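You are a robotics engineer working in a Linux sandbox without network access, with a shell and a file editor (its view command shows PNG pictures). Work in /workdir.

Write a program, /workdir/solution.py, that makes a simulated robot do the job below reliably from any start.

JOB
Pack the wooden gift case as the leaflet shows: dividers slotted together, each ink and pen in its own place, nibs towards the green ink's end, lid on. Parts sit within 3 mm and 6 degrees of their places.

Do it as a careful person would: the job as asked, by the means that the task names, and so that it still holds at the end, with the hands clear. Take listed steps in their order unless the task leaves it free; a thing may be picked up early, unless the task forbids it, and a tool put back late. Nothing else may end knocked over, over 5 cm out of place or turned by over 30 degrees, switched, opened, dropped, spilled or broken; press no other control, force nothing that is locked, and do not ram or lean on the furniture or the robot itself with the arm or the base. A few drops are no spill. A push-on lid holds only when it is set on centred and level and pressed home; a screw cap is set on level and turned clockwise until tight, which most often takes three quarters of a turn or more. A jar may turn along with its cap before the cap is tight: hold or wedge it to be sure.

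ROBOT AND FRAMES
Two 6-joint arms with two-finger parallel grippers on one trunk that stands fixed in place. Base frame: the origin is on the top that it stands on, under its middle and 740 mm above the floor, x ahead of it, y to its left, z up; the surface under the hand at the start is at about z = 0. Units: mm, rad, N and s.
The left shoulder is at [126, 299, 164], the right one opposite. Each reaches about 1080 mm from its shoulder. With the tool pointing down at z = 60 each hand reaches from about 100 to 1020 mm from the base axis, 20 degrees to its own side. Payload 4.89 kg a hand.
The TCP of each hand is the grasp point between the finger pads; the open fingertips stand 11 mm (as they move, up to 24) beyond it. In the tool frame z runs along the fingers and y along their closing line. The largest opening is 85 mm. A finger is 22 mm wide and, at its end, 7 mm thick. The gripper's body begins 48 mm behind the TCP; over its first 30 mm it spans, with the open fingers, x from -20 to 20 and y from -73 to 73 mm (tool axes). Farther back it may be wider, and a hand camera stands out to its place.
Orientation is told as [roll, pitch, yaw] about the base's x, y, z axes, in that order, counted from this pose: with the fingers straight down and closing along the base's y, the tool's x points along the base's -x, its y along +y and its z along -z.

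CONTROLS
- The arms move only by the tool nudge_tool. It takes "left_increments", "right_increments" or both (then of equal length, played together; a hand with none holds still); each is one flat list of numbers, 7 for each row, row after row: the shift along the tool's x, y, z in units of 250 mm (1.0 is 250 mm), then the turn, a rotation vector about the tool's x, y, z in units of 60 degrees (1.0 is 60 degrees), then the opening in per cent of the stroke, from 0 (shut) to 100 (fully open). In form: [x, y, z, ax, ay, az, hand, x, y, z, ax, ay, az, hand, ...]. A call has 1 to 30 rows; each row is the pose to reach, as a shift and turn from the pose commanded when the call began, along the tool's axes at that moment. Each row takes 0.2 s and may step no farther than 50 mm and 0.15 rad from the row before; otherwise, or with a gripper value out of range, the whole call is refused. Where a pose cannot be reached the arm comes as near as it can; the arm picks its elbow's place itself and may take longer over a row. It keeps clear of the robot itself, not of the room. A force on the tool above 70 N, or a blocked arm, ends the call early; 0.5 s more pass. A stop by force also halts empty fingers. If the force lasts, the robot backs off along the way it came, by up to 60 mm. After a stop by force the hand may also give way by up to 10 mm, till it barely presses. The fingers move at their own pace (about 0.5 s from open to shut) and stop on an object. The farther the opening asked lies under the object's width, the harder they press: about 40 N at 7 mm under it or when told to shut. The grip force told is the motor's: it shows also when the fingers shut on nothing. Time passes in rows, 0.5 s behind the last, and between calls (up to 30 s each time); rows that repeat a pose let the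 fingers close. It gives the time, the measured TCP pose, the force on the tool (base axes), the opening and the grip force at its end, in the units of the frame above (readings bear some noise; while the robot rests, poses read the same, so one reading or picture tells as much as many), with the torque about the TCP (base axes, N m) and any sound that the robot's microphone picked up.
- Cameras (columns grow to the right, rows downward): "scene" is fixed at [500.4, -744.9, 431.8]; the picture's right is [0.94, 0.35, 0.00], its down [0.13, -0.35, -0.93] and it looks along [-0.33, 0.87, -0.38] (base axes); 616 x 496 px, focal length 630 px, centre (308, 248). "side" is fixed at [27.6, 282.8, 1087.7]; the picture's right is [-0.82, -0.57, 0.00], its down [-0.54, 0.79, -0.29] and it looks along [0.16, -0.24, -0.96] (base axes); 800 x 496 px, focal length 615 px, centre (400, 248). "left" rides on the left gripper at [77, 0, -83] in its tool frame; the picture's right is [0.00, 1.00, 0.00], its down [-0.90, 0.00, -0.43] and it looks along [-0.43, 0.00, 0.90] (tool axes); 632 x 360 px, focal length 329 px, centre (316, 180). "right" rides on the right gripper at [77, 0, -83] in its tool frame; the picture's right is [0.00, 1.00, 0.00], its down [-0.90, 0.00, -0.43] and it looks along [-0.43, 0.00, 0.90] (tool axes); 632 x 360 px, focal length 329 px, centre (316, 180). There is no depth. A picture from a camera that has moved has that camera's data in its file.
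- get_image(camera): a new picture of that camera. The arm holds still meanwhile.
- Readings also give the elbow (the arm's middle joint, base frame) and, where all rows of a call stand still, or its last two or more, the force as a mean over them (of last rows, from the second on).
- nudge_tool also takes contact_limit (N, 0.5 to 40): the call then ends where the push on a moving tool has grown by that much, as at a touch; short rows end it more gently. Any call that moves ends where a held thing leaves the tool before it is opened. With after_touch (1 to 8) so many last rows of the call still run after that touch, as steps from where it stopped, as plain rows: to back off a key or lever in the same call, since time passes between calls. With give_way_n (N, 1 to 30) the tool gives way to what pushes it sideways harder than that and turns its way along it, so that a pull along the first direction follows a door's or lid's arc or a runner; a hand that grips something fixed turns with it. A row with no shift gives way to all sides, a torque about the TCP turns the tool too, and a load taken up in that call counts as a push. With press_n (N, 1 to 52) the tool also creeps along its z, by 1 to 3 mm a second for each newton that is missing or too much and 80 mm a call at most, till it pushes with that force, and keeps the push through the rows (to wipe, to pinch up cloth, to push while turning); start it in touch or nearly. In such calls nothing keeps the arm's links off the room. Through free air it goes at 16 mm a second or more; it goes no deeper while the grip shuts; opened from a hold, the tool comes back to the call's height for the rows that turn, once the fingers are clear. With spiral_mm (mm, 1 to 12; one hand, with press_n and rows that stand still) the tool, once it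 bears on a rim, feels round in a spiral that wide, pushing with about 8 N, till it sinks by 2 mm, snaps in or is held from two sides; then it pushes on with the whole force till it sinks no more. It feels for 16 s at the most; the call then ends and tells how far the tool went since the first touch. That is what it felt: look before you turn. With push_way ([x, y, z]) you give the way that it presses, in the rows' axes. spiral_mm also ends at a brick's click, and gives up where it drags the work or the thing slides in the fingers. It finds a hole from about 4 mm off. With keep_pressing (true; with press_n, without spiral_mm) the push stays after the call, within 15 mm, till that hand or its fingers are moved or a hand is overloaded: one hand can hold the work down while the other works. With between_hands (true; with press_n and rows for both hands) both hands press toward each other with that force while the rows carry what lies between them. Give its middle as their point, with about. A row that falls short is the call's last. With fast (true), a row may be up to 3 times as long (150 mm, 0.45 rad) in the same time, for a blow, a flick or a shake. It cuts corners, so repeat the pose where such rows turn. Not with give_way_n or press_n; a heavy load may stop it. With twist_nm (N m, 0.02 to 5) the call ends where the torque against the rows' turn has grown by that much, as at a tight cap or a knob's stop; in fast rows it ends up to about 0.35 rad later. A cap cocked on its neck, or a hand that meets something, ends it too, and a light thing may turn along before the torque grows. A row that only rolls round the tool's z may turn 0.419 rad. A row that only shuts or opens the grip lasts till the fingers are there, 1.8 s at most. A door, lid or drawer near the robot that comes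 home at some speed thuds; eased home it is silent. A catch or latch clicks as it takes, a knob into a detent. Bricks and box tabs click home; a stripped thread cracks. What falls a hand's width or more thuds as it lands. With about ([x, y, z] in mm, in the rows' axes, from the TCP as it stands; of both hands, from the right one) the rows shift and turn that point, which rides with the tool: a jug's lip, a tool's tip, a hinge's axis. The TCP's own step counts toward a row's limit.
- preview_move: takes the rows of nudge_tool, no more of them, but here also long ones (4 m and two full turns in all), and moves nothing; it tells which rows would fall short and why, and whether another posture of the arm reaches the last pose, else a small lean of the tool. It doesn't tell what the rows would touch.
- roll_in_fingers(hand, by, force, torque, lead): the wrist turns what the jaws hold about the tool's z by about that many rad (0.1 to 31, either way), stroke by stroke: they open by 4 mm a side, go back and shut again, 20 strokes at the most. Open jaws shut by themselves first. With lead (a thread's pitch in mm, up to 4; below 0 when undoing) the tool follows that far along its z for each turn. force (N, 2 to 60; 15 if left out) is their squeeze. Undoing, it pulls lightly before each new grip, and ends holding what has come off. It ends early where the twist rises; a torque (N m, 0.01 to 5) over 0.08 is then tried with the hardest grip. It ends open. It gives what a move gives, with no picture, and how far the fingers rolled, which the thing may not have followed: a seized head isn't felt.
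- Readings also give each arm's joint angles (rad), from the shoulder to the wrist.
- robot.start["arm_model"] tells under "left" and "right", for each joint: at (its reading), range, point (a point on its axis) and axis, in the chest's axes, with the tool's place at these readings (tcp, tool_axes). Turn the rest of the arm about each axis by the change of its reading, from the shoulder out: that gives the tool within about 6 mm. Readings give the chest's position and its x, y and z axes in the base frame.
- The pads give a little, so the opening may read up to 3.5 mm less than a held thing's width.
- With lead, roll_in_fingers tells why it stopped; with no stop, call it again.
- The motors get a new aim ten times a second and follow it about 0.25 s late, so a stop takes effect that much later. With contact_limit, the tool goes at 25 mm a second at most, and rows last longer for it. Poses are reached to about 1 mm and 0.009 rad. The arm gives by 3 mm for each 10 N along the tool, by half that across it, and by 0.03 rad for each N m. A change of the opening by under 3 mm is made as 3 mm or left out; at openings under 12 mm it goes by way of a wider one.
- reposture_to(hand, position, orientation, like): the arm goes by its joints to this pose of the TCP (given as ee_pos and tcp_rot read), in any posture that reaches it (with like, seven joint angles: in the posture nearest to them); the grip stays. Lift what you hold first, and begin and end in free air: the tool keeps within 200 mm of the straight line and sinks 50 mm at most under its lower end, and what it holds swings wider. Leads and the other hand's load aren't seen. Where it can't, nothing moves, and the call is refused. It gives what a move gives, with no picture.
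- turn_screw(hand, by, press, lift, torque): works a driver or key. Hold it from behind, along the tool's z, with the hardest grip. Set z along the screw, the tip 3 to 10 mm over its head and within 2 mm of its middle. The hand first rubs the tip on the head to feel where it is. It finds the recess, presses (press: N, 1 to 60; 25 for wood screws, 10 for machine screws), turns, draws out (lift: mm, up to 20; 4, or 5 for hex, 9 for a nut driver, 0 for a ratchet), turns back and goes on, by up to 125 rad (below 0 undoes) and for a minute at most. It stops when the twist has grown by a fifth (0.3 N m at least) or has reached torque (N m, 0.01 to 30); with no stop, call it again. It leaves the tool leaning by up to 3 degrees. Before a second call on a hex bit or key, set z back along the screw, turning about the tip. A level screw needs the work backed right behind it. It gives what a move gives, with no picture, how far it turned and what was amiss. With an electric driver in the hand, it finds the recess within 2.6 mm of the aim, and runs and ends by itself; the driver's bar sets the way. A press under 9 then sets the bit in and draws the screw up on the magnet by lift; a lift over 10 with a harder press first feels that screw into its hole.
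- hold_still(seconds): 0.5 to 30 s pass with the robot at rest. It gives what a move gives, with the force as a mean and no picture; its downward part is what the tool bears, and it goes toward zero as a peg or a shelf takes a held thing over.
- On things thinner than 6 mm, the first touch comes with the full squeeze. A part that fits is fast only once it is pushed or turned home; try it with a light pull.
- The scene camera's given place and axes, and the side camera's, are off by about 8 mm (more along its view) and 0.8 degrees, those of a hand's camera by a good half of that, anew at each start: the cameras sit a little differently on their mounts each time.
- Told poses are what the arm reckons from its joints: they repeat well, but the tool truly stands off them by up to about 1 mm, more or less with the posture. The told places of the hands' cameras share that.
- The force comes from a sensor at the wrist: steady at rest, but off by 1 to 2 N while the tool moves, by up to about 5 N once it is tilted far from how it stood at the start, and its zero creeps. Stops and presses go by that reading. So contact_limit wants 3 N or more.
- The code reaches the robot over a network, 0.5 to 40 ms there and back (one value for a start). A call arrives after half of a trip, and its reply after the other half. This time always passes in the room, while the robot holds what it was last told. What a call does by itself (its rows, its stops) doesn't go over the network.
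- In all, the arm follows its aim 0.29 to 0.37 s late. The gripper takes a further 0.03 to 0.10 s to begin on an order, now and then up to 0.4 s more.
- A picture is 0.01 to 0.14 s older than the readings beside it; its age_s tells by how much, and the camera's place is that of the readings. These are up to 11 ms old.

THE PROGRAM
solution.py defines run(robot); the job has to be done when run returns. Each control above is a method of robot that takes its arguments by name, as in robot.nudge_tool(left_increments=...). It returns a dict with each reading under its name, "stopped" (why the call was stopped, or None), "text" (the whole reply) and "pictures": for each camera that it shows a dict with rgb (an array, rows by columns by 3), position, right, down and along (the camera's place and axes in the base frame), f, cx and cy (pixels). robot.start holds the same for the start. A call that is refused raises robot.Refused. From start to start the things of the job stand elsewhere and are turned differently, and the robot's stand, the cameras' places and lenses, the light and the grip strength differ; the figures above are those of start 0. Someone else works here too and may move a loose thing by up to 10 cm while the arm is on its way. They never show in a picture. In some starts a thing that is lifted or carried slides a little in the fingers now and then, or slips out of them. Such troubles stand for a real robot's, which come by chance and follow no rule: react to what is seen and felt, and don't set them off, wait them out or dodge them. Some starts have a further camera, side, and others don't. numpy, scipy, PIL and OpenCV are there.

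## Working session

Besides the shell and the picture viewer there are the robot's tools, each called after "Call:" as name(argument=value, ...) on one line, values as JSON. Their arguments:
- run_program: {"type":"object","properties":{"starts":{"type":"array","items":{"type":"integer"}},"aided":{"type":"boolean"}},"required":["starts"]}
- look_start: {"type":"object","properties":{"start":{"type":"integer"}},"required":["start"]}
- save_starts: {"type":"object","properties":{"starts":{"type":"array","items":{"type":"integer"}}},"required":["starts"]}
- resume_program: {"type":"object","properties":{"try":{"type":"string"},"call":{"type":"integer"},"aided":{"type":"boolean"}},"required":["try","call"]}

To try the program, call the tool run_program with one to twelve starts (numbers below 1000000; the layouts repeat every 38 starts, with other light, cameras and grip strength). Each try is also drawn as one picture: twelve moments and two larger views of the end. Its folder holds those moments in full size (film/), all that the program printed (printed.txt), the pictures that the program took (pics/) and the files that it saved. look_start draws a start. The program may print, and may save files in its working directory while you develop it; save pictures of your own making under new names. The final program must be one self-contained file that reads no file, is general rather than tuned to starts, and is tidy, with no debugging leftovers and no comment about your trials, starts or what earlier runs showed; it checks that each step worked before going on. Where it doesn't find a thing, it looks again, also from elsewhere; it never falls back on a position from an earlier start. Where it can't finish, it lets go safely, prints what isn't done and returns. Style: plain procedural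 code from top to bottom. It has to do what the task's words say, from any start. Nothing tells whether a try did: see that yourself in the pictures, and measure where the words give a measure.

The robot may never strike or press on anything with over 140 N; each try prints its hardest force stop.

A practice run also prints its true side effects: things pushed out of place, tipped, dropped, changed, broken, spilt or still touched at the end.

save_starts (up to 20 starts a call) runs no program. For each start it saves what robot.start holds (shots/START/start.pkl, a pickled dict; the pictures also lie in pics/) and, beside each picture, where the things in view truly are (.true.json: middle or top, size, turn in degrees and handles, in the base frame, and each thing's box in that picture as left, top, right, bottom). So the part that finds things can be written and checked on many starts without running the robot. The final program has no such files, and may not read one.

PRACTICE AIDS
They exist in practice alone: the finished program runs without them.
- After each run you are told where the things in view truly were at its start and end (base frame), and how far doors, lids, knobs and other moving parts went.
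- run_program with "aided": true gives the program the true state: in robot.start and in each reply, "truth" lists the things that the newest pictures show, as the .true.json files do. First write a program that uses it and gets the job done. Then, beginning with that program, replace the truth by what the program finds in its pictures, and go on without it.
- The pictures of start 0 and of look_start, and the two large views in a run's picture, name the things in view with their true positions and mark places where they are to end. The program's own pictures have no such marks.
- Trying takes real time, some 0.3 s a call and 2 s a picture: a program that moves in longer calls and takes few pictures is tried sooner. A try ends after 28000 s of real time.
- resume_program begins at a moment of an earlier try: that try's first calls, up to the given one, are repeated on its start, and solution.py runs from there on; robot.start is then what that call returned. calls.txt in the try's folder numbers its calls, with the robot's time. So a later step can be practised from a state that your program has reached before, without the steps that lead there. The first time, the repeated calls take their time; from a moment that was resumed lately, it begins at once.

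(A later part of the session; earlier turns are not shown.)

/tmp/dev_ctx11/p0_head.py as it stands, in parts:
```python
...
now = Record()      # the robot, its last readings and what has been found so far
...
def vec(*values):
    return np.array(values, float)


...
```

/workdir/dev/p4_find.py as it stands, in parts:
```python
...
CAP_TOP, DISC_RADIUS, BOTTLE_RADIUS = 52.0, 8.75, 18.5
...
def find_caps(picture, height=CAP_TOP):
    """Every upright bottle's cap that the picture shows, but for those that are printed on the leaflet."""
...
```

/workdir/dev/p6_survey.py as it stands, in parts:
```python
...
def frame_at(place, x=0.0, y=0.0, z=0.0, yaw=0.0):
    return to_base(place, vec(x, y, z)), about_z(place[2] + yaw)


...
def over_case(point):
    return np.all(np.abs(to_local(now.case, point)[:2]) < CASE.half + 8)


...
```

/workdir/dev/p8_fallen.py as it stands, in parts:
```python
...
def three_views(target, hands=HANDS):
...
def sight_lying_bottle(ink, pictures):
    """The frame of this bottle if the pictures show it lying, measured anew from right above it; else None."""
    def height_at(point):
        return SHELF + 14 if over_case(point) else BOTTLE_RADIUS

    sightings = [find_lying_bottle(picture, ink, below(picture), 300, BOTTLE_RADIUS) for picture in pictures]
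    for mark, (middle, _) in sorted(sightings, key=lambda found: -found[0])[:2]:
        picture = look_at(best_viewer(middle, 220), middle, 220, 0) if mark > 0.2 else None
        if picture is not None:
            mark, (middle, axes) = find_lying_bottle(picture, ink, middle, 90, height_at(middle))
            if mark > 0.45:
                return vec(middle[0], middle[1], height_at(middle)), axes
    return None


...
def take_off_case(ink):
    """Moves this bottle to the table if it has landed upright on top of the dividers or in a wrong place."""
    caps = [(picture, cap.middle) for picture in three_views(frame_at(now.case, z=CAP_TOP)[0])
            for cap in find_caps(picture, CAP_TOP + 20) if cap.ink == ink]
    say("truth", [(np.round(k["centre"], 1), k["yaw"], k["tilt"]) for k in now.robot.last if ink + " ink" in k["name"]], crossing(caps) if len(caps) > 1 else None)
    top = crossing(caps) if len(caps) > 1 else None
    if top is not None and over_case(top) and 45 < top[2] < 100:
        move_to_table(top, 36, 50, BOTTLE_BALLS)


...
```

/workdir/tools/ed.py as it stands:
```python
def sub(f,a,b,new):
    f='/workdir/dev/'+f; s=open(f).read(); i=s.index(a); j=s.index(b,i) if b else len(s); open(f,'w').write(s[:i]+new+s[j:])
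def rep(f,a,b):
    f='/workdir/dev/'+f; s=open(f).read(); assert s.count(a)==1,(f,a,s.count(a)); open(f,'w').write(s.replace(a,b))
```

```bash
cd /workdir && cat dev/p7_task.py dev/p9_run.py
```

```text
# ---------------------------------------------------------------- handling

SHELF = 34.5            # the top of the dividers in the case
CASE_FLOOR, KNOB_TOP = 5.5, 52.0
PEN_HEIGHT, PEN_OPENING, PEN_ROWS = 30.2, 12.4, (12.5, -12.5)
MARK_ON_REST, MARK_IN_CASE = 0.06, 0.032        # the least match that counts as a pen
SPINS = np.radians(np.arange(0, 360, 20))
BOTTLE_BALLS = balls(vec(0, 0, -35), vec(0, 0, -20), 19, 2)
LID_BALLS = np.vstack([balls(vec(-80, -68, -35) * [side, side, 1], vec(80 * way, -68 * way, -35), 18, 7)
                       for side in (-1, 1) for way in (-1, 1)])
LEANS = (0, 0.15, -0.15, 0.3, -0.3, 0.45, -0.45, 0.6, -0.6)


def shifted(frame, along=0.0, across=0.0, up=0.0):
    return frame[0] + frame[1] @ vec(along, across, up), frame[1]


def hover(hand, pose, opening):
    rise(hand)
    now.opening[hand] = opening
    travel(hand, *raised(pose, HOVER))


def pick_up(plan, frame, width, shape, slack=2.0):
    """Grips the item that has this frame and lifts it. Gives its frame as the hand sees it."""
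    hand, pose = plan.hand, tool_for(plan.held, frame)
    go(hand, *raised(pose, 20))
    if feel_way(hand, [pose], 4, 6) > slack:
        raise Trouble("the fingers met something on their way down")
    if abs(set_jaws(hand, 0) - width) > 3.5:
        set_jaws(hand, width + 16)
        raise Trouble("the fingers did not get hold of it")
    held = held_as(hand, frame)[0] * [1, 0, 1], plan.held[1]
    now.load[hand], now.taken_from = moved_balls(shape, held), now.aim[hand]
    glide(hand, line(pose, raised(pose, 12), 4) + line(raised(pose, 12), raised(pose, HOVER), 22))
    return held


def let_go(hand, opening):
    now.load[hand] = None
    set_jaws(hand, opening)
    pose = now.aim[hand]
    glide(hand, line(pose, raised(pose, 24), 8) + line(raised(pose, 24), raised(pose, HOVER)))


def press_on(frames, grips):
    """Presses a thing down with the shut fingertips. Tells whether it then sits at the height of its frame."""
    plan = plan_move(grips, frames, frames)
    pose = tool_for(plan.held, frames[plan.source])
    hover(plan.hand, pose, 0)
    go(plan.hand, *raised(pose, 26))
    short = feel_way(plan.hand, [raised(pose, -12)], 1.2, 20) - 12
    say("press", short, read(plan.hand, "force"))
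    let_go(plan.hand, 0)
    return -4 < short <= 2.3


def check_case(hand, hide):
    """Measures the case anew from where the hand is, or from higher up if too little of it shows from there."""
    fit = refit_box([hide(take_picture(hand))], CASE, now.case)
    say("case", to_local(now.case, np.append(fit.place[:2], 0))[:2], 1000 * (fit.place[2] - now.case[2]), fit.share, fit.cover)
    if fit.share > 0.7 and fit.cover > 0.2:
        now.case = fit.place
    else:
        now.case, _ = look_for(hand, CASE, now.case, hide)


def bring_over(hand, held, seat, low, high, height=HOVER):
    """Carries the load, a block from low to high, over its seat and measures the case from there."""
    travel(hand, *raised(tool_for(held, seat()), height))
    check_case(hand, lambda picture: without(picture, low, high, frame_of(hand, held)))
    pose = raised(tool_for(held, seat()), height)
    if np.linalg.norm(pose[0] - now.aim[hand][0]) > 6:
        travel(hand, *pose)
    return tool_for(held, seat())


def level_on_liner(hand, held, seat, across):
    """Sets a divider down on one side of the liner. That levels it and tells how deep it hangs in the fingers."""
    middle = (seat[0] - np.append(now.case[:2], 0)) @ seat[1][:, 1]
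    height, idle = LINER_TOP + DIVIDER_HEIGHT - SHELF, idle_balls(hand)
    poses = [tool_for(held, shifted(seat, 0, side * across - middle, height)) for side in (-1, 1)]
    pose = max(poses, key=lambda pose: min(clearance(hand, *pose, idle), 10) - np.linalg.norm(pose[0] - seat[0]) / 50)
    travel(hand, *raised(pose, 30))
    for _ in range(3):      # a divider that has turned in the fingers touches early, with one end
        short = feel_way(hand, [raised(pose, -6)], 2.5, 8) - 6
        if short < 1:
            break
    held = held_as(hand, raised(frame_of(hand, held), -short))[0], held[1]
    go(hand, *raised(now.aim[hand], 20), step=7)
    say("touch", short)
    if short < -4:
        raise Trouble("the divider did not touch the liner")
    return held


def slide_in(hand, held, seat, half):
    """Lowers a divider into its grooves, dips its near end and draws that to the wall, so that the far end clears.

    Tells how far above its seat the near end has stopped.
    """
    corner = vec(-half, 0, -DIVIDER_HEIGHT)

    def pose(inward, height, tilt):
        axes = seat[1] @ turned([0, -tilt, 0])
        return tool_for(held, (seat[0] + seat[1] @ (corner + [inward, 0, height]) - axes @ corner, axes))

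    go(hand, *pose(1.2, 34, 0))
    if feel_way(hand, [pose(1.2, 26.5, 0), pose(1.4, 20, 0.036)], 1.3, 10) < 2:
        feel_way(hand, [pose(-2.4, 20, 0.036)], 0.8, 4)
        wall = (tool_pose(hand)[0] - pose(0, 20, 0.036)[0]) @ seat[1][:, 0] - 0.3
        say("wall", wall)
        if feel_way(hand, [pose(wall, 15, 0.036), pose(wall, 10, 0), pose(wall, 2, 0)], 1.3, 8) < 2:
            say("friction", read(hand, "force")[2])
            feel_way(hand, [pose(wall, -2.5, 0)], 1.3, 12)
    return shifted(frame_of(hand, held), -half)[0][2] - seat[0][2]


def lifts_case(hand, held, low, high):
    """Lifts a divider that has stuck and looks whether the case has come along, as it does if that is wedged askew."""
    go(hand, *raised(now.aim[hand], 40), step=6)
    picture = without(take_picture(hand), low, high, frame_of(hand, held))
    standing = refit_box([picture], CASE, now.case).share
    picture.position = picture.position - 40 * UP
    say("hangs", standing, refit_box([picture], CASE, now.case).share)
    return standing < min(0.5, refit_box([picture], CASE, now.case).share)


def press_wedged_divider(hand, stuck, seat, half):
    """Sets the case down again, lets go of the divider and presses its ends home."""
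    feel_way(hand, [raised(stuck, -4)], 2, 6)
    let_go(hand, 16)
    grips = [(10 * abs(lean), grip(0, 0, 0, lean, yaw)) for lean in LEANS[:5] for yaw in (0, np.pi)]
    for _ in range(3):
        if all([press_on([shifted(seat, end * (half - 22))], grips) for end in (1, -1)]):
            return
    raise Trouble("it is wedged in its grooves")


def racked_divider(kind, slot):
    """The frame of the divider that stands in this slot of the rack."""
    hand = best_viewer(frame_at(now.rack, 0, slot)[0], 285)
    now.opening[hand] = 85
    now.rack, picture = look_for(hand, RACK, now.rack, spot=slot, slant=0.08, nearest=285)
    shift = divider_shift(picture, kind, frame_at(now.rack, 0, slot, RACKED_TOP))
    say("end", shift)
    if shift is None:
        raise Trouble("it does not stand in its slot of the rack")
    return frame_at(now.rack, shift, slot, RACKED_TOP)


def take_standing_divider(kind, frame, grips, seats):
    """Takes a divider by its top. Gives the plan for seating it, and its frame in the hand."""
    sources = [frame, (frame[0], frame[1] @ about_z(np.pi))]
    plan = plan_move(grips, sources, seats)
    say(kind, plan.hand, plan.heading, plan.cost, tool_angles(plan.held[1].T)[1])
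    hover(plan.hand, tool_for(plan.held, sources[plan.source]), 26)
    return plan, pick_up(plan, sources[plan.source], 4, divider_balls(kind))


def set_divider(kind, number, x, y, yaw, again):
    half, slot = DIVIDERS[kind].half, now.slots[kind][number]
    now.racked.discard(slot)
    grips = [(10 * abs(lean), grip(72 - half, -9, -19, lean)) for lean in LEANS]
    seats = [frame_at(now.case, x, y, SHELF, yaw + turn) for turn in (0, np.pi)]
    taken = take_fallen_divider(kind, slot, grips, seats) if again else None
    plan, held = taken or take_standing_divider(kind, racked_divider(kind, slot), grips, seats)
    hand = plan.hand

    def seat():
        return frame_at(now.case, x, y, SHELF, yaw + np.pi * plan.goal)

    block = vec(-half - 5, -4, -DIVIDER_HEIGHT), vec(half + 5, 4, 2)
    bring_over(hand, held, seat, *block)
    offsets = [(along, across) for across in (0, -0.8, 0.8) for along in (0, -2, 2)]
    while offsets:
        offset = offsets.pop(0)
        held = level_on_liner(hand, held, seat(), DIVIDERS[kind].liner)
        bring_over(hand, held, seat, *block, height=48)
        short = slide_in(hand, held, shifted(seat(), *offset), half)
        say("short", short, offset)
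        if short < 2:
            return let_go(hand, 16)
        stuck = now.aim[hand]
        if lifts_case(hand, held, *block):
            return press_wedged_divider(hand, stuck, seat(), half)
        go(hand, *raised(stuck, 60))
        kept = 0 if short > 25 else 1       # a stop at the grooves' mouth calls for a shift across, a lower one along
        offsets.sort(key=lambda other: other[kept] != offset[kept])
    raise Trouble("it does not go down into its grooves")


def divider_balls(kind):
    return balls(vec(10 - DIVIDERS[kind].half, 0, -15), vec(DIVIDERS[kind].half - 10, 0, -15), 12, 9)


def pen_views(hand, frame):
    """Two pictures of a pen that has about this frame, with its length across them."""
    across = np.arctan2(frame[1][1, 1], frame[1][0, 1])
    yaws = across + vec(0, np.pi, 0.4, -0.4, np.pi + 0.4, np.pi - 0.4)
    pictures = []
    for distance, slant in ((185, 0.05), (205, 0.3)):
        facing = tool_angles(now.aim[hand][1])[0]
        pictures.append(look_at(hand, frame[0], distance, slant,
                                sorted(yaws, key=lambda yaw: np.cos(yaw - facing) < 0)))
    if not any(pictures):
        raise Trouble("the pen cannot be looked at")
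    return [picture for picture in pictures if picture is not None]


def pen_seat(y):
    return frame_at(now.case, -0.5, y, PEN_HEIGHT)


def straighten_pen(hand, held, found, seat):
    """Pinches a pen in the case with the very fingertips, which clear the dividers, and slides it to its place."""
    feel_way(hand, [tool_for(held, found)], 1.5, 4)
    set_jaws(hand, 0)
    position, axes = tool_for(held, seat)
    go(hand, vec(position[0], position[1], now.aim[hand][0][2]), axes, step=1.5)
    let_go(hand, PEN_OPENING)


def check_pens(places):
    """Measures the pens in the case and moves those that have rolled or slid to the middle of their notches."""
    for _ in range(4):
        hand = best_viewer(pen_seat(0)[0], 170)
        now.opening[hand] = 85
        pictures = pen_views(hand, pen_seat(0))
        fit = refit_box(pictures, CASE, now.case)
        if fit.share < 0.65:
            now.case, _ = look_for(hand, CASE, now.case)
            continue
        now.case = fit.place
        found = {y: find_pen(pictures, np.append(pen_seat(y)[0][:2], now.case[2]), PEN_HEIGHT, vec(10, 5),
                             np.radians(np.arange(-4, 4.1, 0.5))) for y in places}
        say("pens", [(round(float(mark), 3), to_local(now.case, np.append(place[:2], 0))[:2].round(1).tolist()) for mark, place in found.values()], [to_local(now.case, np.array(k["centre"])).round(1).tolist() for k in now.robot.last if "gift pen" in k["name"]])
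        if min(mark for mark, _ in found.values()) < MARK_IN_CASE:
            raise Trouble("a pen is not seen in its notches")
        off = [y for y, (_, place) in found.items() if np.hypot(*(place - pen_seat(y)[0])[:2]) > 1.5]
        if not off:
            return
        for y in off:
            frame = np.append(found[y][1][:2], PEN_HEIGHT), pen_seat(y)[1]
            along = -22 - to_local(now.case, frame[0])[0] / 2
            grips = [(10 * abs(lean), grip(along, 0, -2, lean, yaw)) for lean in LEANS[:3] for yaw in (0, np.pi)]
            plan = plan_move(grips, [frame], [pen_seat(y)])
            hover(plan.hand, tool_for(plan.held, frame), PEN_OPENING)
            go(plan.hand, *raised(tool_for(plan.held, frame), 14))
            straighten_pen(plan.hand, plan.held, frame, pen_seat(y))
    raise Trouble("a pen does not stay in the middle of its notches")


def carry_pen(source, y):
    grips = [(10 * abs(lean) + cost, grip(along, 0, -13, lean, yaw)) for lean in LEANS[:3] for yaw in (0, np.pi)
             for cost, along in ((0, -17), (3, 15.5)) if abs(to_local(now.rest, shifted(source, along)[0])[0]) < 29]
    inward = y - 1.8 * np.sign(y)       # there the fingers can open beside the long divider
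    plan = plan_move(grips, [source], [pen_seat(y)])
    hand = plan.hand
    hover(hand, tool_for(plan.held, source), 24)
    held = pick_up(plan, source, 7, balls(vec(-75, 0, 0), vec(75, 0, 0), 6, 12))
    pose = bring_over(hand, held, lambda: pen_seat(inward), vec(-84, -8, -15), vec(84, 8, 7))
    go(hand, *raised(pose, 22))
    short = feel_way(hand, [raised(pose, -2.5)], 1.2, 3.5) - 2.5
    say("short", short, read(hand, "gripper_width"))
    if short > 15:
        raise Trouble("it does not go down into its notches")
    now.load[hand] = None
    set_jaws(hand, PEN_OPENING)
    held = held[0] - 11 * held[1][:, 2], held[1]
    go(hand, *raised(tool_for(held, pen_seat(inward)), 1.5), step=4)
    straighten_pen(hand, held, pen_seat(inward), pen_seat(y))


def set_pen(number, again):
    """The pens are of clear glass and look alike, so they are told by their order on the rest."""
    hand = best_viewer(np.append(now.rest[:2], 23), 170, ["left"])
    if again:
        measure_rest(hand)
    middle = frame_at(now.rest, 0, (22, -22)[number], 23)
    now.opening[hand] = 85
    pictures = pen_views(hand, middle)
    turns = np.radians(np.arange(-12, 12.1, 0.5))
    marks = [find_pen(pictures, vec(*middle[0][:2], now.rest[2] + way), 23, vec(45, 16), turns) for way in (0, np.pi)]
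    mark, place = max(marks, key=lambda found: found[0])
    say("pen", marks[0][0], marks[1][0], place)
    if mark > MARK_ON_REST:
        carry_pen(frame_at(place, z=23), PEN_ROWS[number])
    check_pens(PEN_ROWS[:number + 1])


def stands_in_case(picture, x, y):
    seat = to_base(now.case, vec(x, y, CASE_FLOOR + CAP_TOP))
    cap = fit_cap(picture, seat, 5)
    say("cap", None if cap is None else to_local(now.case, cap.middle) - [x, y, 0])
    return cap is not None and np.linalg.norm(cap.middle - seat) < 3


def find_ink(ink):
    """Looks for a bottle round where it was last seen or held, and then all over the table."""
    for spot in [place * [1, 1, 0] for place in (now.lost_at, now.inks.get(ink)) if place is not None]:
        picture = look_at(best_viewer(spot, 300), spot, 300)
        if picture is not None and (ink in note_inks([picture]) or stand_up_ink(ink, [picture])):
            return
    for shift in ((0, 0), (70, 60)):
        for hand in HANDS[::-1]:
            pictures = look_round(hand, shift)
            if ink in note_inks(pictures) or stand_up_ink(ink, pictures):
                return
    raise Trouble("it was not found")


def set_ink(ink, x, y, again):
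    if again:
        now.case, picture = look_for(best_viewer(frame_at(now.case)[0], 240), CASE, now.case)
        if stands_in_case(picture, x, y):
            now.inks.pop(ink, None)
            return
        if now.lost_at is not None:
            take_off_case(ink)
    if again or ink not in now.inks:
        find_ink(ink)
    others = np.array([NOTHING[0, :3]] + [place for name, place in now.inks.items() if name != ink])
    sources = [(now.inks[ink], about_z(spin)) for spin in SPINS]
    spaces = [cdist([shifted(frame, 0, side)[0] for side in (-29, 29)], others).min() for frame in sources]
    sources = [frame for frame, space in zip(sources, spaces) if space >= min(24, max(spaces))]
    grips = [(10 * abs(lean), grip(0, -6, -14, lean)) for lean in LEANS]
    plan = plan_move(grips, sources, [frame_at(now.case, x, y, CASE_FLOOR + CAP_TOP, spin) for spin in SPINS])
    hand, source = plan.hand, sources[plan.source]
    say(ink, hand, plan.heading, plan.cost, tool_angles(plan.held[1].T)[1])
    hover(hand, tool_for(plan.held, source), 44)
    for height in (HOVER, 22):
        go(hand, *raised(tool_for(plan.held, source), height))
        if ink not in note_inks([take_picture(hand)]) or np.linalg.norm(now.inks[ink] - source[0]) > 12:
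            raise Trouble("it is not where it was seen before")
        source = now.inks[ink], source[1]
    held = pick_up(plan, source, 21.5, BOTTLE_BALLS)
    pose = bring_over(hand, held, lambda: frame_at(now.case, x, y, CASE_FLOOR + CAP_TOP, SPINS[plan.goal]),
                      vec(-22, -22, -64), vec(22, 22, 0))
    go(hand, *raised(pose, 44))
    short = feel_way(hand, [raised(pose, -2.5)], 2.0, 6) - 2.5
    say("short", short)
    if short > 15:
        raise Trouble("it does not go down into its place")
    let_go(hand, 34)
    if not stands_in_case(take_picture(hand), x, y):
        now.lost_at = pose[0]
        raise Trouble("it is not seen in its place")
    del now.inks[ink]


def knob_frames(place, height):
    return [frame_at(place, z=height + KNOB_TOP, yaw=turn) for turn in (0, np.pi)]


def knob_grips(middle, lowest):
    return [(10 * abs(lean) + abs(wrap(yaw, np.pi / 2)), grip(0, middle, lowest, lean, yaw))
            for lean in LEANS[:5] for yaw in np.radians([0, 45, 90, 135])]


def work_in(hand):
    """Presses lightly on the lid while it circles and twists a little, so that it drops over the liner."""
    position, axes = now.aim[hand]
    poses = [(position + min(3, 0.5 * (k + 1), 0.7 * (21 - k)) * vec(np.cos(0.9 * k), np.sin(0.9 * k), 0),
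              about_z(0.03 * np.sin(0.6 * k)) @ axes) for k in range(22)]
    play(hand, poses, press_n=8)
    now.aim[hand] = tool_pose(hand)


def carry_lid():
    plan = plan_move(knob_grips(-7, -16), knob_frames(now.lid, 0), knob_frames(now.case, CASE.top))
    hand = plan.hand

    def source():
        return knob_frames(now.lid, 0)[plan.source]

    def seat():
        return knob_frames(now.case, CASE.top)[plan.goal]

    now.opening[hand] = 44
    now.case, _ = look_for(hand, CASE, now.case, yaw=tool_angles(tool_for(plan.held, seat())[1])[0])
    now.lid, picture = look_for(hand, LID, now.lid, yaw=tool_angles(tool_for(plan.held, source())[1])[0])
    now.knob = Record(hand=hand, colour=colour_at(picture, source()[0] + 6 * CIRCLE))
    say("lid", hand, plan.heading, plan.cost, tool_angles(plan.held[1].T))
    hover(hand, tool_for(plan.held, source()), 44)
    fit = refit_box([take_picture(hand)], LID, now.lid)
    say("lid", fit.place - now.lid, fit.share, fit.cover)
    if fit.share < 0.6 or np.hypot(*(fit.place - now.lid)[:2]) > 2:
        raise Trouble("it is not where it was seen before")
    pose = tool_for(pick_up(plan, source(), 22, LID_BALLS), seat())
    travel(hand, *raised(pose, HOVER - 25))
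    go(hand, *raised(pose, 24))
    short = feel_way(hand, [raised(pose, -4)], 1.2, 12) - 4
    say("short", short)
    if not -2.5 < short < 15:
        raise Trouble("it does not come down on the case")
    if short > 1:
        work_in(hand)
    now.lost_at = seat()[0]     # should it prove to sit badly, it is fetched from there
    let_go(hand, 40)


def set_lid(again):
    """Carries the lid to the case and presses it home with the shut fingertips, which also tells how high it sits."""
    if again and now.lost_at is not None:
        fetch_lid()
    check_pens(PEN_ROWS)
    carry_lid()
    if not press_on(knob_frames(now.case, CASE.top), knob_grips(0, 0)):
        raise Trouble("it does not sit level on the case")


# ---------------------------------------------------------------- the job

TRIES = 10
STEPS = [("finding the things", survey)]
STEPS += [(f"long divider {k + 1}", set_divider, "long", k, 0, y, 0) for k, y in enumerate((32, -32))]
STEPS += [(f"notched divider {k + 1}", set_divider, "notched", k, x, 0, np.pi / 2) for k, x in enumerate((0, 44, -44))]
STEPS += [("blue pen", set_pen, 0), ("red pen", set_pen, 1)]
STEPS += [(f"{ink} ink", set_ink, ink, (-66, -22, 22, 66)[k % 4], 54 if k < 4 else -54)
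          for k, ink in enumerate(INK_HUES)]
STEPS += [("lid", set_lid)]


def set_down(hand, height):
    """Lowers the load until it bears, at the most to this height of the tool, and lets go of it."""
    position, axes = now.aim[hand]
    feel_way(hand, [(vec(position[0], position[1], height), axes)], 2, 10)
    let_go(hand, read(hand, "gripper_width") + 14)


def put_back(hand):
    rise(hand, 140)
    travel(hand, *raised(now.taken_from, HOVER))
    go(hand, *raised(now.taken_from, 30))
    set_down(hand, now.taken_from[0][2] - 6)


def free_hands(last_resort):
    """Puts what a hand still holds back where it came from; as a last resort, down where it is."""
    for hand in HANDS:
        if now.load[hand] is not None:
            succeeds("putting it back", put_back, hand)
        if now.load[hand] is not None and last_resort:
            succeeds("setting it down", set_down, hand, TIP_REACH + 5)
    return all(load is None for load in now.load.values())


def succeeds(name, action, *values):
    """Tries an action. Whatever stops it, a failed check or a refused call, is printed and ends that action only."""
    try:
        action(*values)
        return True
    except Exception as trouble:
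        print(f"{name}: {trouble}")
        say("TROUBLE", name, trouble)
        return False


def carry_out(name, step, *values):
    now.lost_at = None
    for attempt in range(TRIES):
        now.robot.tag = step.__name__; say("STEP", name) if attempt else None
        if free_hands(attempt > 1) and succeeds(name, step, *values, attempt > 0):
            return True
    return False


def run(robot):
    begin(robot)
    left_to_do = list(STEPS)
    while left_to_do and carry_out(*left_to_do[0]):
        left_to_do.pop(0)
    free_hands(True)
    for hand in HANDS:
        succeeds(f"parking the {hand} arm", park, hand)
    print("Not done: " + ", ".join(step[0] for step in left_to_do) if left_to_do else "The case is packed and closed.")
```

```bash
cd /workdir && python3 - <<'E'
import sys; sys.path.insert(0,'tools')
from ed import *
rep('p8_fallen.py',"            if mark > 0.45:\n                return vec(middle[0]","            if mark > (0.4 if over_case(middle) else 0.45):\n                return vec(middle[0]")
rep('p8_fallen.py',"""    caps = [(picture, cap.middle) for picture in three_views(frame_at(now.case, z=CAP_TOP)[0])
            for cap in find_caps(picture, CAP_TOP + 20) if cap.ink == ink]""","""    caps = [(picture, cap.middle) for picture in three_views(frame_at(now.case, z=CAP_TOP)[0])
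            for above in (20, 50) for cap in find_caps(picture, CAP_TOP + above) if cap.ink == ink]""")
E
grep -n "def fit_cap" -A40 dev/p4_find.py; cat build.sh; cat dev/x_i.py
```

```text
229:def fit_cap(picture, middle, reach=3):
230-    """Fits the coloured disc on a bottle's white cap, at a known height. Gives its middle and its ink, or None."""
231-    white = cv2.GaussianBlur(picture.rgb.min(axis=2), (0, 0), 0.5)
232-    for reach in (reach, 1.5):
233-        edges = np.stack([middle + DISC_RADIUS * CIRCLE, np.cross(UP, CIRCLE), CIRCLE], axis=1)
234-        hits = find_edges(picture, edges, reach, white)
235-        if hits.found.sum() < 16:
236-            return None
237-
238-        def misfit(tried):
239-            return misses(picture, hits, vec(tried[0], tried[1], middle[2]) + tried[2] * CIRCLE)
240-
241-        likely = vec(middle[0], middle[1], DISC_RADIUS)
242-        fit = solve(misfit, likely, likely, vec(0.01, 0.01, 0.3), 0.6, rounds=3)
243-        middle = vec(fit[0], fit[1], middle[2])
244-    rim = sample(white, project(picture, middle + (fit[2] + vec(0.5, 1, 1.5))[:, None, None] * CIRCLE)).max(axis=0)
245-    white_all_round = np.divide(*np.percentile(rim[hits.visible], [25, 85]) + 1) > 0.35
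246-    if (np.abs(misfit(fit)) < 0.8).sum() < 15 or abs(fit[2] - DISC_RADIUS) > 1.3 or not white_all_round:
247-        return None
248-    disc, ring = (colour_at(picture, middle + radius * CIRCLE) for radius in (4.5, fit[2] + 1.0))
249-    return Record(middle=middle, ink=ink_of(disc / ring.max()))
250-
251-
252-def find_caps(picture, height=CAP_TOP):
253-    """Every upright bottle's cap that the picture shows, but for those that are printed on the leaflet."""
254-    place, pitch = below(picture), max(0.6, (camera_pose(picture)[0][2] - height) / 400)
255-    half = vec(340, 520) * pitch
256-    view = level_view(picture, picture.rgb * picture.free[..., None], place, height, half, pitch)
257-    white = view.min(axis=2)
258-    tint = 1 - (white + 10) / (view.max(axis=2) + 10)
259-
260-    def around(image, radius, every):
261-        return np.array([np.roll(image, np.round(radius / pitch * way[:2]).astype(int), (1, 0))
262-                         for way in CIRCLE[::every]])
263-
264-    ring = np.median(around(cv2.dilate(white, np.ones((3, 3))), DISC_RADIUS + 1, 2), axis=0)
265-    ring_tint = np.sort(around(cv2.erode(tint, np.ones((3, 3))), DISC_RADIUS + 1, 2), axis=0)[-2]
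266-    marks = np.minimum((ring - around(white, 5.5, 3).max(axis=0)) / (ring + 30),
267-                       around(tint, 5.5, 3).min(axis=0) - ring_tint)
268-    marks = cv2.GaussianBlur(marks, (0, 0), 1.0)
269-    caps = []
#!/bin/sh
cat dev/p[0-9]*.py dev/x_dbg.py dev/${1:-x_t3}.py > solution.py && python3 -m py_compile solution.py
_bring=bring_over; rng=None; done=set()
def bring_over(hand,held,seat,low,high,height=HOVER):
    name=getattr(now,'ink_now',None)
    if name and name not in done and low[2]==-64 and (done.add(name) or rng.random()<0.55):
        done.add(name)
        pose=raised(tool_for(held,seat()),HOVER)
        start=now.aim[hand][0]
        way=unit((pose[0]-start)*[1,1,0]); back=rng.uniform(0,70)
        mid=to_base(now.case,vec(rng.uniform(-80,80),rng.uniform(-68,68),0)); mid=(mid*[1,1,0]+pose[0]*[1,1,0])/2+pose[0][2]*UP
        speed=rng.choice([4,12,25,35])
        a=(mid-way*speed*3,pose[1])
        if not try_travel(hand,*a): return _bring(hand,held,seat,low,high,height)
        poses=[(a[0]+way*speed*k,pose[1]) for k in range(1,6)]; poses+=poses[-1:]*2
        rows=as_rows(now.aim[hand],poses,0)
        for k in range(1,len(poses)): rows[7*k+6]=55
        now.reading=now.robot.nudge_tool(**{hand+'_increments':rows}); now.aim[hand]=tool_pose(hand); now.opening[hand]=46
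        now.reading=now.robot.hold_still(seconds=1.0)
        now.load[hand]=None; now.lost_at=now.aim[hand][0]; say('DROP',name,speed,to_local(now.case,mid))
        raise Slipped('DROPPED on purpose')
    return _bring(hand,held,seat,low,high,height)
def run(robot):
    global rng
    robot=Spy(robot); begin(robot); rng=np.random.default_rng(1+int(abs(robot.start["left_ee_pos"][0]*10)))
    for st in STEPS:
        now.ink_now=st[0] if 'ink' in st[0] else None
        ok=carry_out(*st); say('END',st[0],ok)
        if not ok: break
    for hand in HANDS: park(hand)
_travel=travel; FR=[1]
def travel(hand,P,R):
    if now.robot.tag=='set_lid' and now.load[hand] is not None and FR and np.hypot(*(P-now.case)[:2])<10 and np.hypot(*(now.aim[hand][0]-P)[:2])>50:
        FR.pop(0); f=rng.uniform(0.2,0.95); poses=route(hand,(P,R),idle_balls(hand))
        poses=[q for a,b in zip([now.aim[hand]]+poses,poses) for q in line(a,b,20)]
        k=int(np.argmin([abs(np.hypot(*(q[0]-P)[:2])-(1-f)*300) for q in poses]))
        glide(hand,poses[:k+1])
        now.load[hand]=None; set_jaws(hand,40); now.lost_at=now.aim[hand][0]; say('DROP lid',now.lost_at,now.case)
        raise Slipped('DROPPED on purpose')
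    _travel(hand,P,R)
```

```bash
cd /workdir && python3 - <<'E'
import sys; sys.path.insert(0,'tools')
from ed import *
rep('p8_fallen.py',"45 < top[2] < 100","45 < top[2] < 120")
rep('p8_fallen.py',"if it has landed upright on top of the dividers or in a wrong place.","if it has landed upright on the dividers, on a cap or in a wrong place.")
E
./build.sh x_i && echo built
```

```text
built
```

Call:
run_program(starts=[144,155], aided=true)

```text
start 144: the program ran to its end; ended at 1501 s after 1067 calls; force stops 0; side effects: none; picture: runs/064_start144/film.png
truly, at the start (base frame, mm): wooden gift case middle [393.0, 107.0, 18.0], turned 54.0 degrees; long divider middle [365.0, 400.0, 19.0], turned -90.0 degrees; long divider middle [405.0, 400.0, 19.0], turned -90.0 degrees; notched divider middle [245.0, 400.0, 19.0], turned -90.0 degrees; notched divider middle [285.0, 400.0, 19.0], turned -90.0 degrees; notched divider middle [325.0, 400.0, 19.0], turned -90.0 degrees; small red ink bottle middle [91.0, 101.0, 26.0], turned -28.0 degrees; small orange ink bottle middle [66.0, -153.0, 26.0], turned 141.0 degrees; small yellow ink bottle middle [320.0, -201.0, 26.0], turned 4.0 degrees; small green ink bottle middle [182.0, -147.0, 26.0], turned -135.0 degrees; small teal ink bottle middle [123.0, -236.0, 26.0], turned 107.0 degrees; small blue ink bottle middle [181.0, 52.0, 26.0], turned 141.0 degrees; small purple ink bottle middle [239.0, -71.0, 26.0], turned 135.0 degrees; small pink ink bottle middle [193.0, 241.0, 26.0], turned 147.0 degrees; blue gift pen middle [468.0, 440.0, 23.0], turned -90.0 degrees; red gift pen middle [514.0, 452.0, 23.0], turned -21.0 degrees
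truly, at the end (base frame, mm): wooden gift case middle [385.0, 108.0, 18.0], turned 54.0 degrees; long divider middle [411.0, 89.0, 20.0], turned -126.0 degrees; long divider middle [359.0, 126.0, 20.0], turned -126.0 degrees; notched divider middle [359.0, 72.0, 20.0], turned 144.0 degrees; notched divider middle [410.0, 143.0, 20.0], turned -36.0 degrees; notched divider middle [385.0, 108.0, 20.0], turned 144.0 degrees; small red ink bottle middle [301.0, 84.0, 31.0], turned -10.0 degrees; small orange ink bottle middle [328.0, 123.0, 31.0], turned 134.0 degrees; small yellow ink bottle middle [354.0, 158.0, 31.0], turned -2.0 degrees; small green ink bottle middle [379.0, 194.0, 31.0], turned 89.0 degrees; small teal ink bottle middle [390.0, 22.0, 31.0], turned -119.0 degrees; small blue ink bottle middle [416.0, 58.0, 31.0], turned 114.0 degrees; small purple ink bottle middle [441.0, 94.0, 31.0], turned 51.0 degrees; small pink ink bottle middle [466.0, 130.0, 31.0], turned 42.0 degrees; blue gift pen middle [370.0, 118.0, 33.0], turned -48.0 degrees; red gift pen middle [394.0, 97.0, 30.0], turned 76.0 degrees
red ink: DROPPED on purpose
red ink: it had to be taken off the case
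yellow ink: DROPPED on purpose
yellow ink: it had to be taken off the case
green ink: DROPPED on purpose
green ink: it had to be taken off the case
purple ink: DROPPED on purpose
pink ink: DROPPED on purpose
pink ink: it had to be taken off the case
lid: a pen is not seen in its notches
lid: a pen is not seen in its notches
lid: a pen is not seen in its notches
lid: a pen is not seen in its notches
lid: a pen is not seen in its notches
lid: a pen is not seen in its notches
lid: a pen is not seen in its notches
lid: a pen is not seen in its notches
lid: a pen is not seen in its notches
lid: a pen is not seen in its notches

start 155: the program ran to its end; ended at 1979 s after 1447 calls; force stops 0; side effects: none; picture: runs/064_start155/film.png
truly, at the start (base frame, mm): wooden gift case middle [391.0, 102.0, 18.0], turned -13.0 degrees; long divider middle [365.0, 350.0, 19.0], turned -90.0 degrees; long divider middle [405.0, 350.0, 19.0], turned -90.0 degrees; notched divider middle [245.0, 350.0, 19.0], turned -90.0 degrees; notched divider middle [285.0, 350.0, 19.0], turned -90.0 degrees; notched divider middle [325.0, 350.0, 19.0], turned -90.0 degrees; small red ink bottle middle [283.0, -177.0, 26.0], turned -30.0 degrees; small orange ink bottle middle [195.0, -211.0, 26.0], turned 69.0 degrees; small yellow ink bottle middle [302.0, -340.0, 26.0], turned 146.0 degrees; small green ink bottle middle [102.0, -7.0, 26.0], turned -113.0 degrees; small teal ink bottle middle [275.0, -247.0, 26.0], turned 37.0 degrees; small blue ink bottle middle [403.0, -70.0, 26.0], turned -129.0 degrees; small purple ink bottle middle [123.0, 91.0, 26.0], turned 20.0 degrees; small pink ink bottle middle [204.0, 131.0, 26.0], turned 57.0 degrees; blue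 gift pen middle [467.0, 361.0, 23.0], turned -95.0 degrees; red gift pen middle [512.0, 390.0, 23.0], turned -90.0 degrees
truly, at the end (base frame, mm): wooden gift case middle [372.0, 112.0, 18.0], turned -16.0 degrees; long divider middle [381.0, 143.0, 20.0], turned 164.0 degrees; long divider middle [363.0, 81.0, 20.0], turned 164.0 degrees; notched divider middle [414.0, 100.0, 20.0], turned 74.0 degrees; notched divider middle [330.0, 124.0, 20.0], turned 74.0 degrees; notched divider middle [373.0, 112.0, 19.0], turned 74.0 degrees; small red ink bottle middle [420.0, 41.0, 31.0], turned -58.0 degrees; small orange ink bottle middle [378.0, 54.0, 31.0], turned 69.0 degrees; small yellow ink bottle middle [336.0, 66.0, 31.0], turned -141.0 degrees; small green ink bottle middle [294.0, 78.0, 31.0], turned -69.0 degrees; small teal ink bottle middle [439.0, 96.0, 38.0], turned 174.0 degrees; small blue ink bottle middle [403.0, -70.0, 26.0], turned -129.0 degrees; small purple ink bottle middle [123.0, 91.0, 26.0], turned 20.0 degrees; small pink ink bottle middle [204.0, 131.0, 26.0], turned 57.0 degrees; blue gift pen middle [369.0, 99.0, 30.0], turned -176.0 degrees; red gift pen middle [383.0, 119.0, 46.0], turned 169.0 degrees
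red ink: DROPPED on purpose
red ink: it had to be taken off the case
orange ink: DROPPED on purpose
yellow ink: DROPPED on purpose
teal ink: DROPPED on purpose
teal ink: it was not found
teal ink: it was not found
teal ink: it was not found
teal ink: it was not found
teal ink: it was not found
teal ink: it was not found
teal ink: it was not found
teal ink: it was not found
teal ink: it was not found
```

```bash
cd /workdir && python3 tools/final.py && python3 -m py_compile solution.py && wc -l solution.py && grep -n -i "truth\|say(\|open(\|\.last\b\|\.tag\b" solution.py; cp solution.py /tmp/solution_065.py; rm -rf /tmp/dev_ctx12; cp -r dev /tmp/dev_ctx12
```

```text
unused [] dups []
attrs never read []
2002 lines; 0 over 120; say 0
2001 solution.py
```

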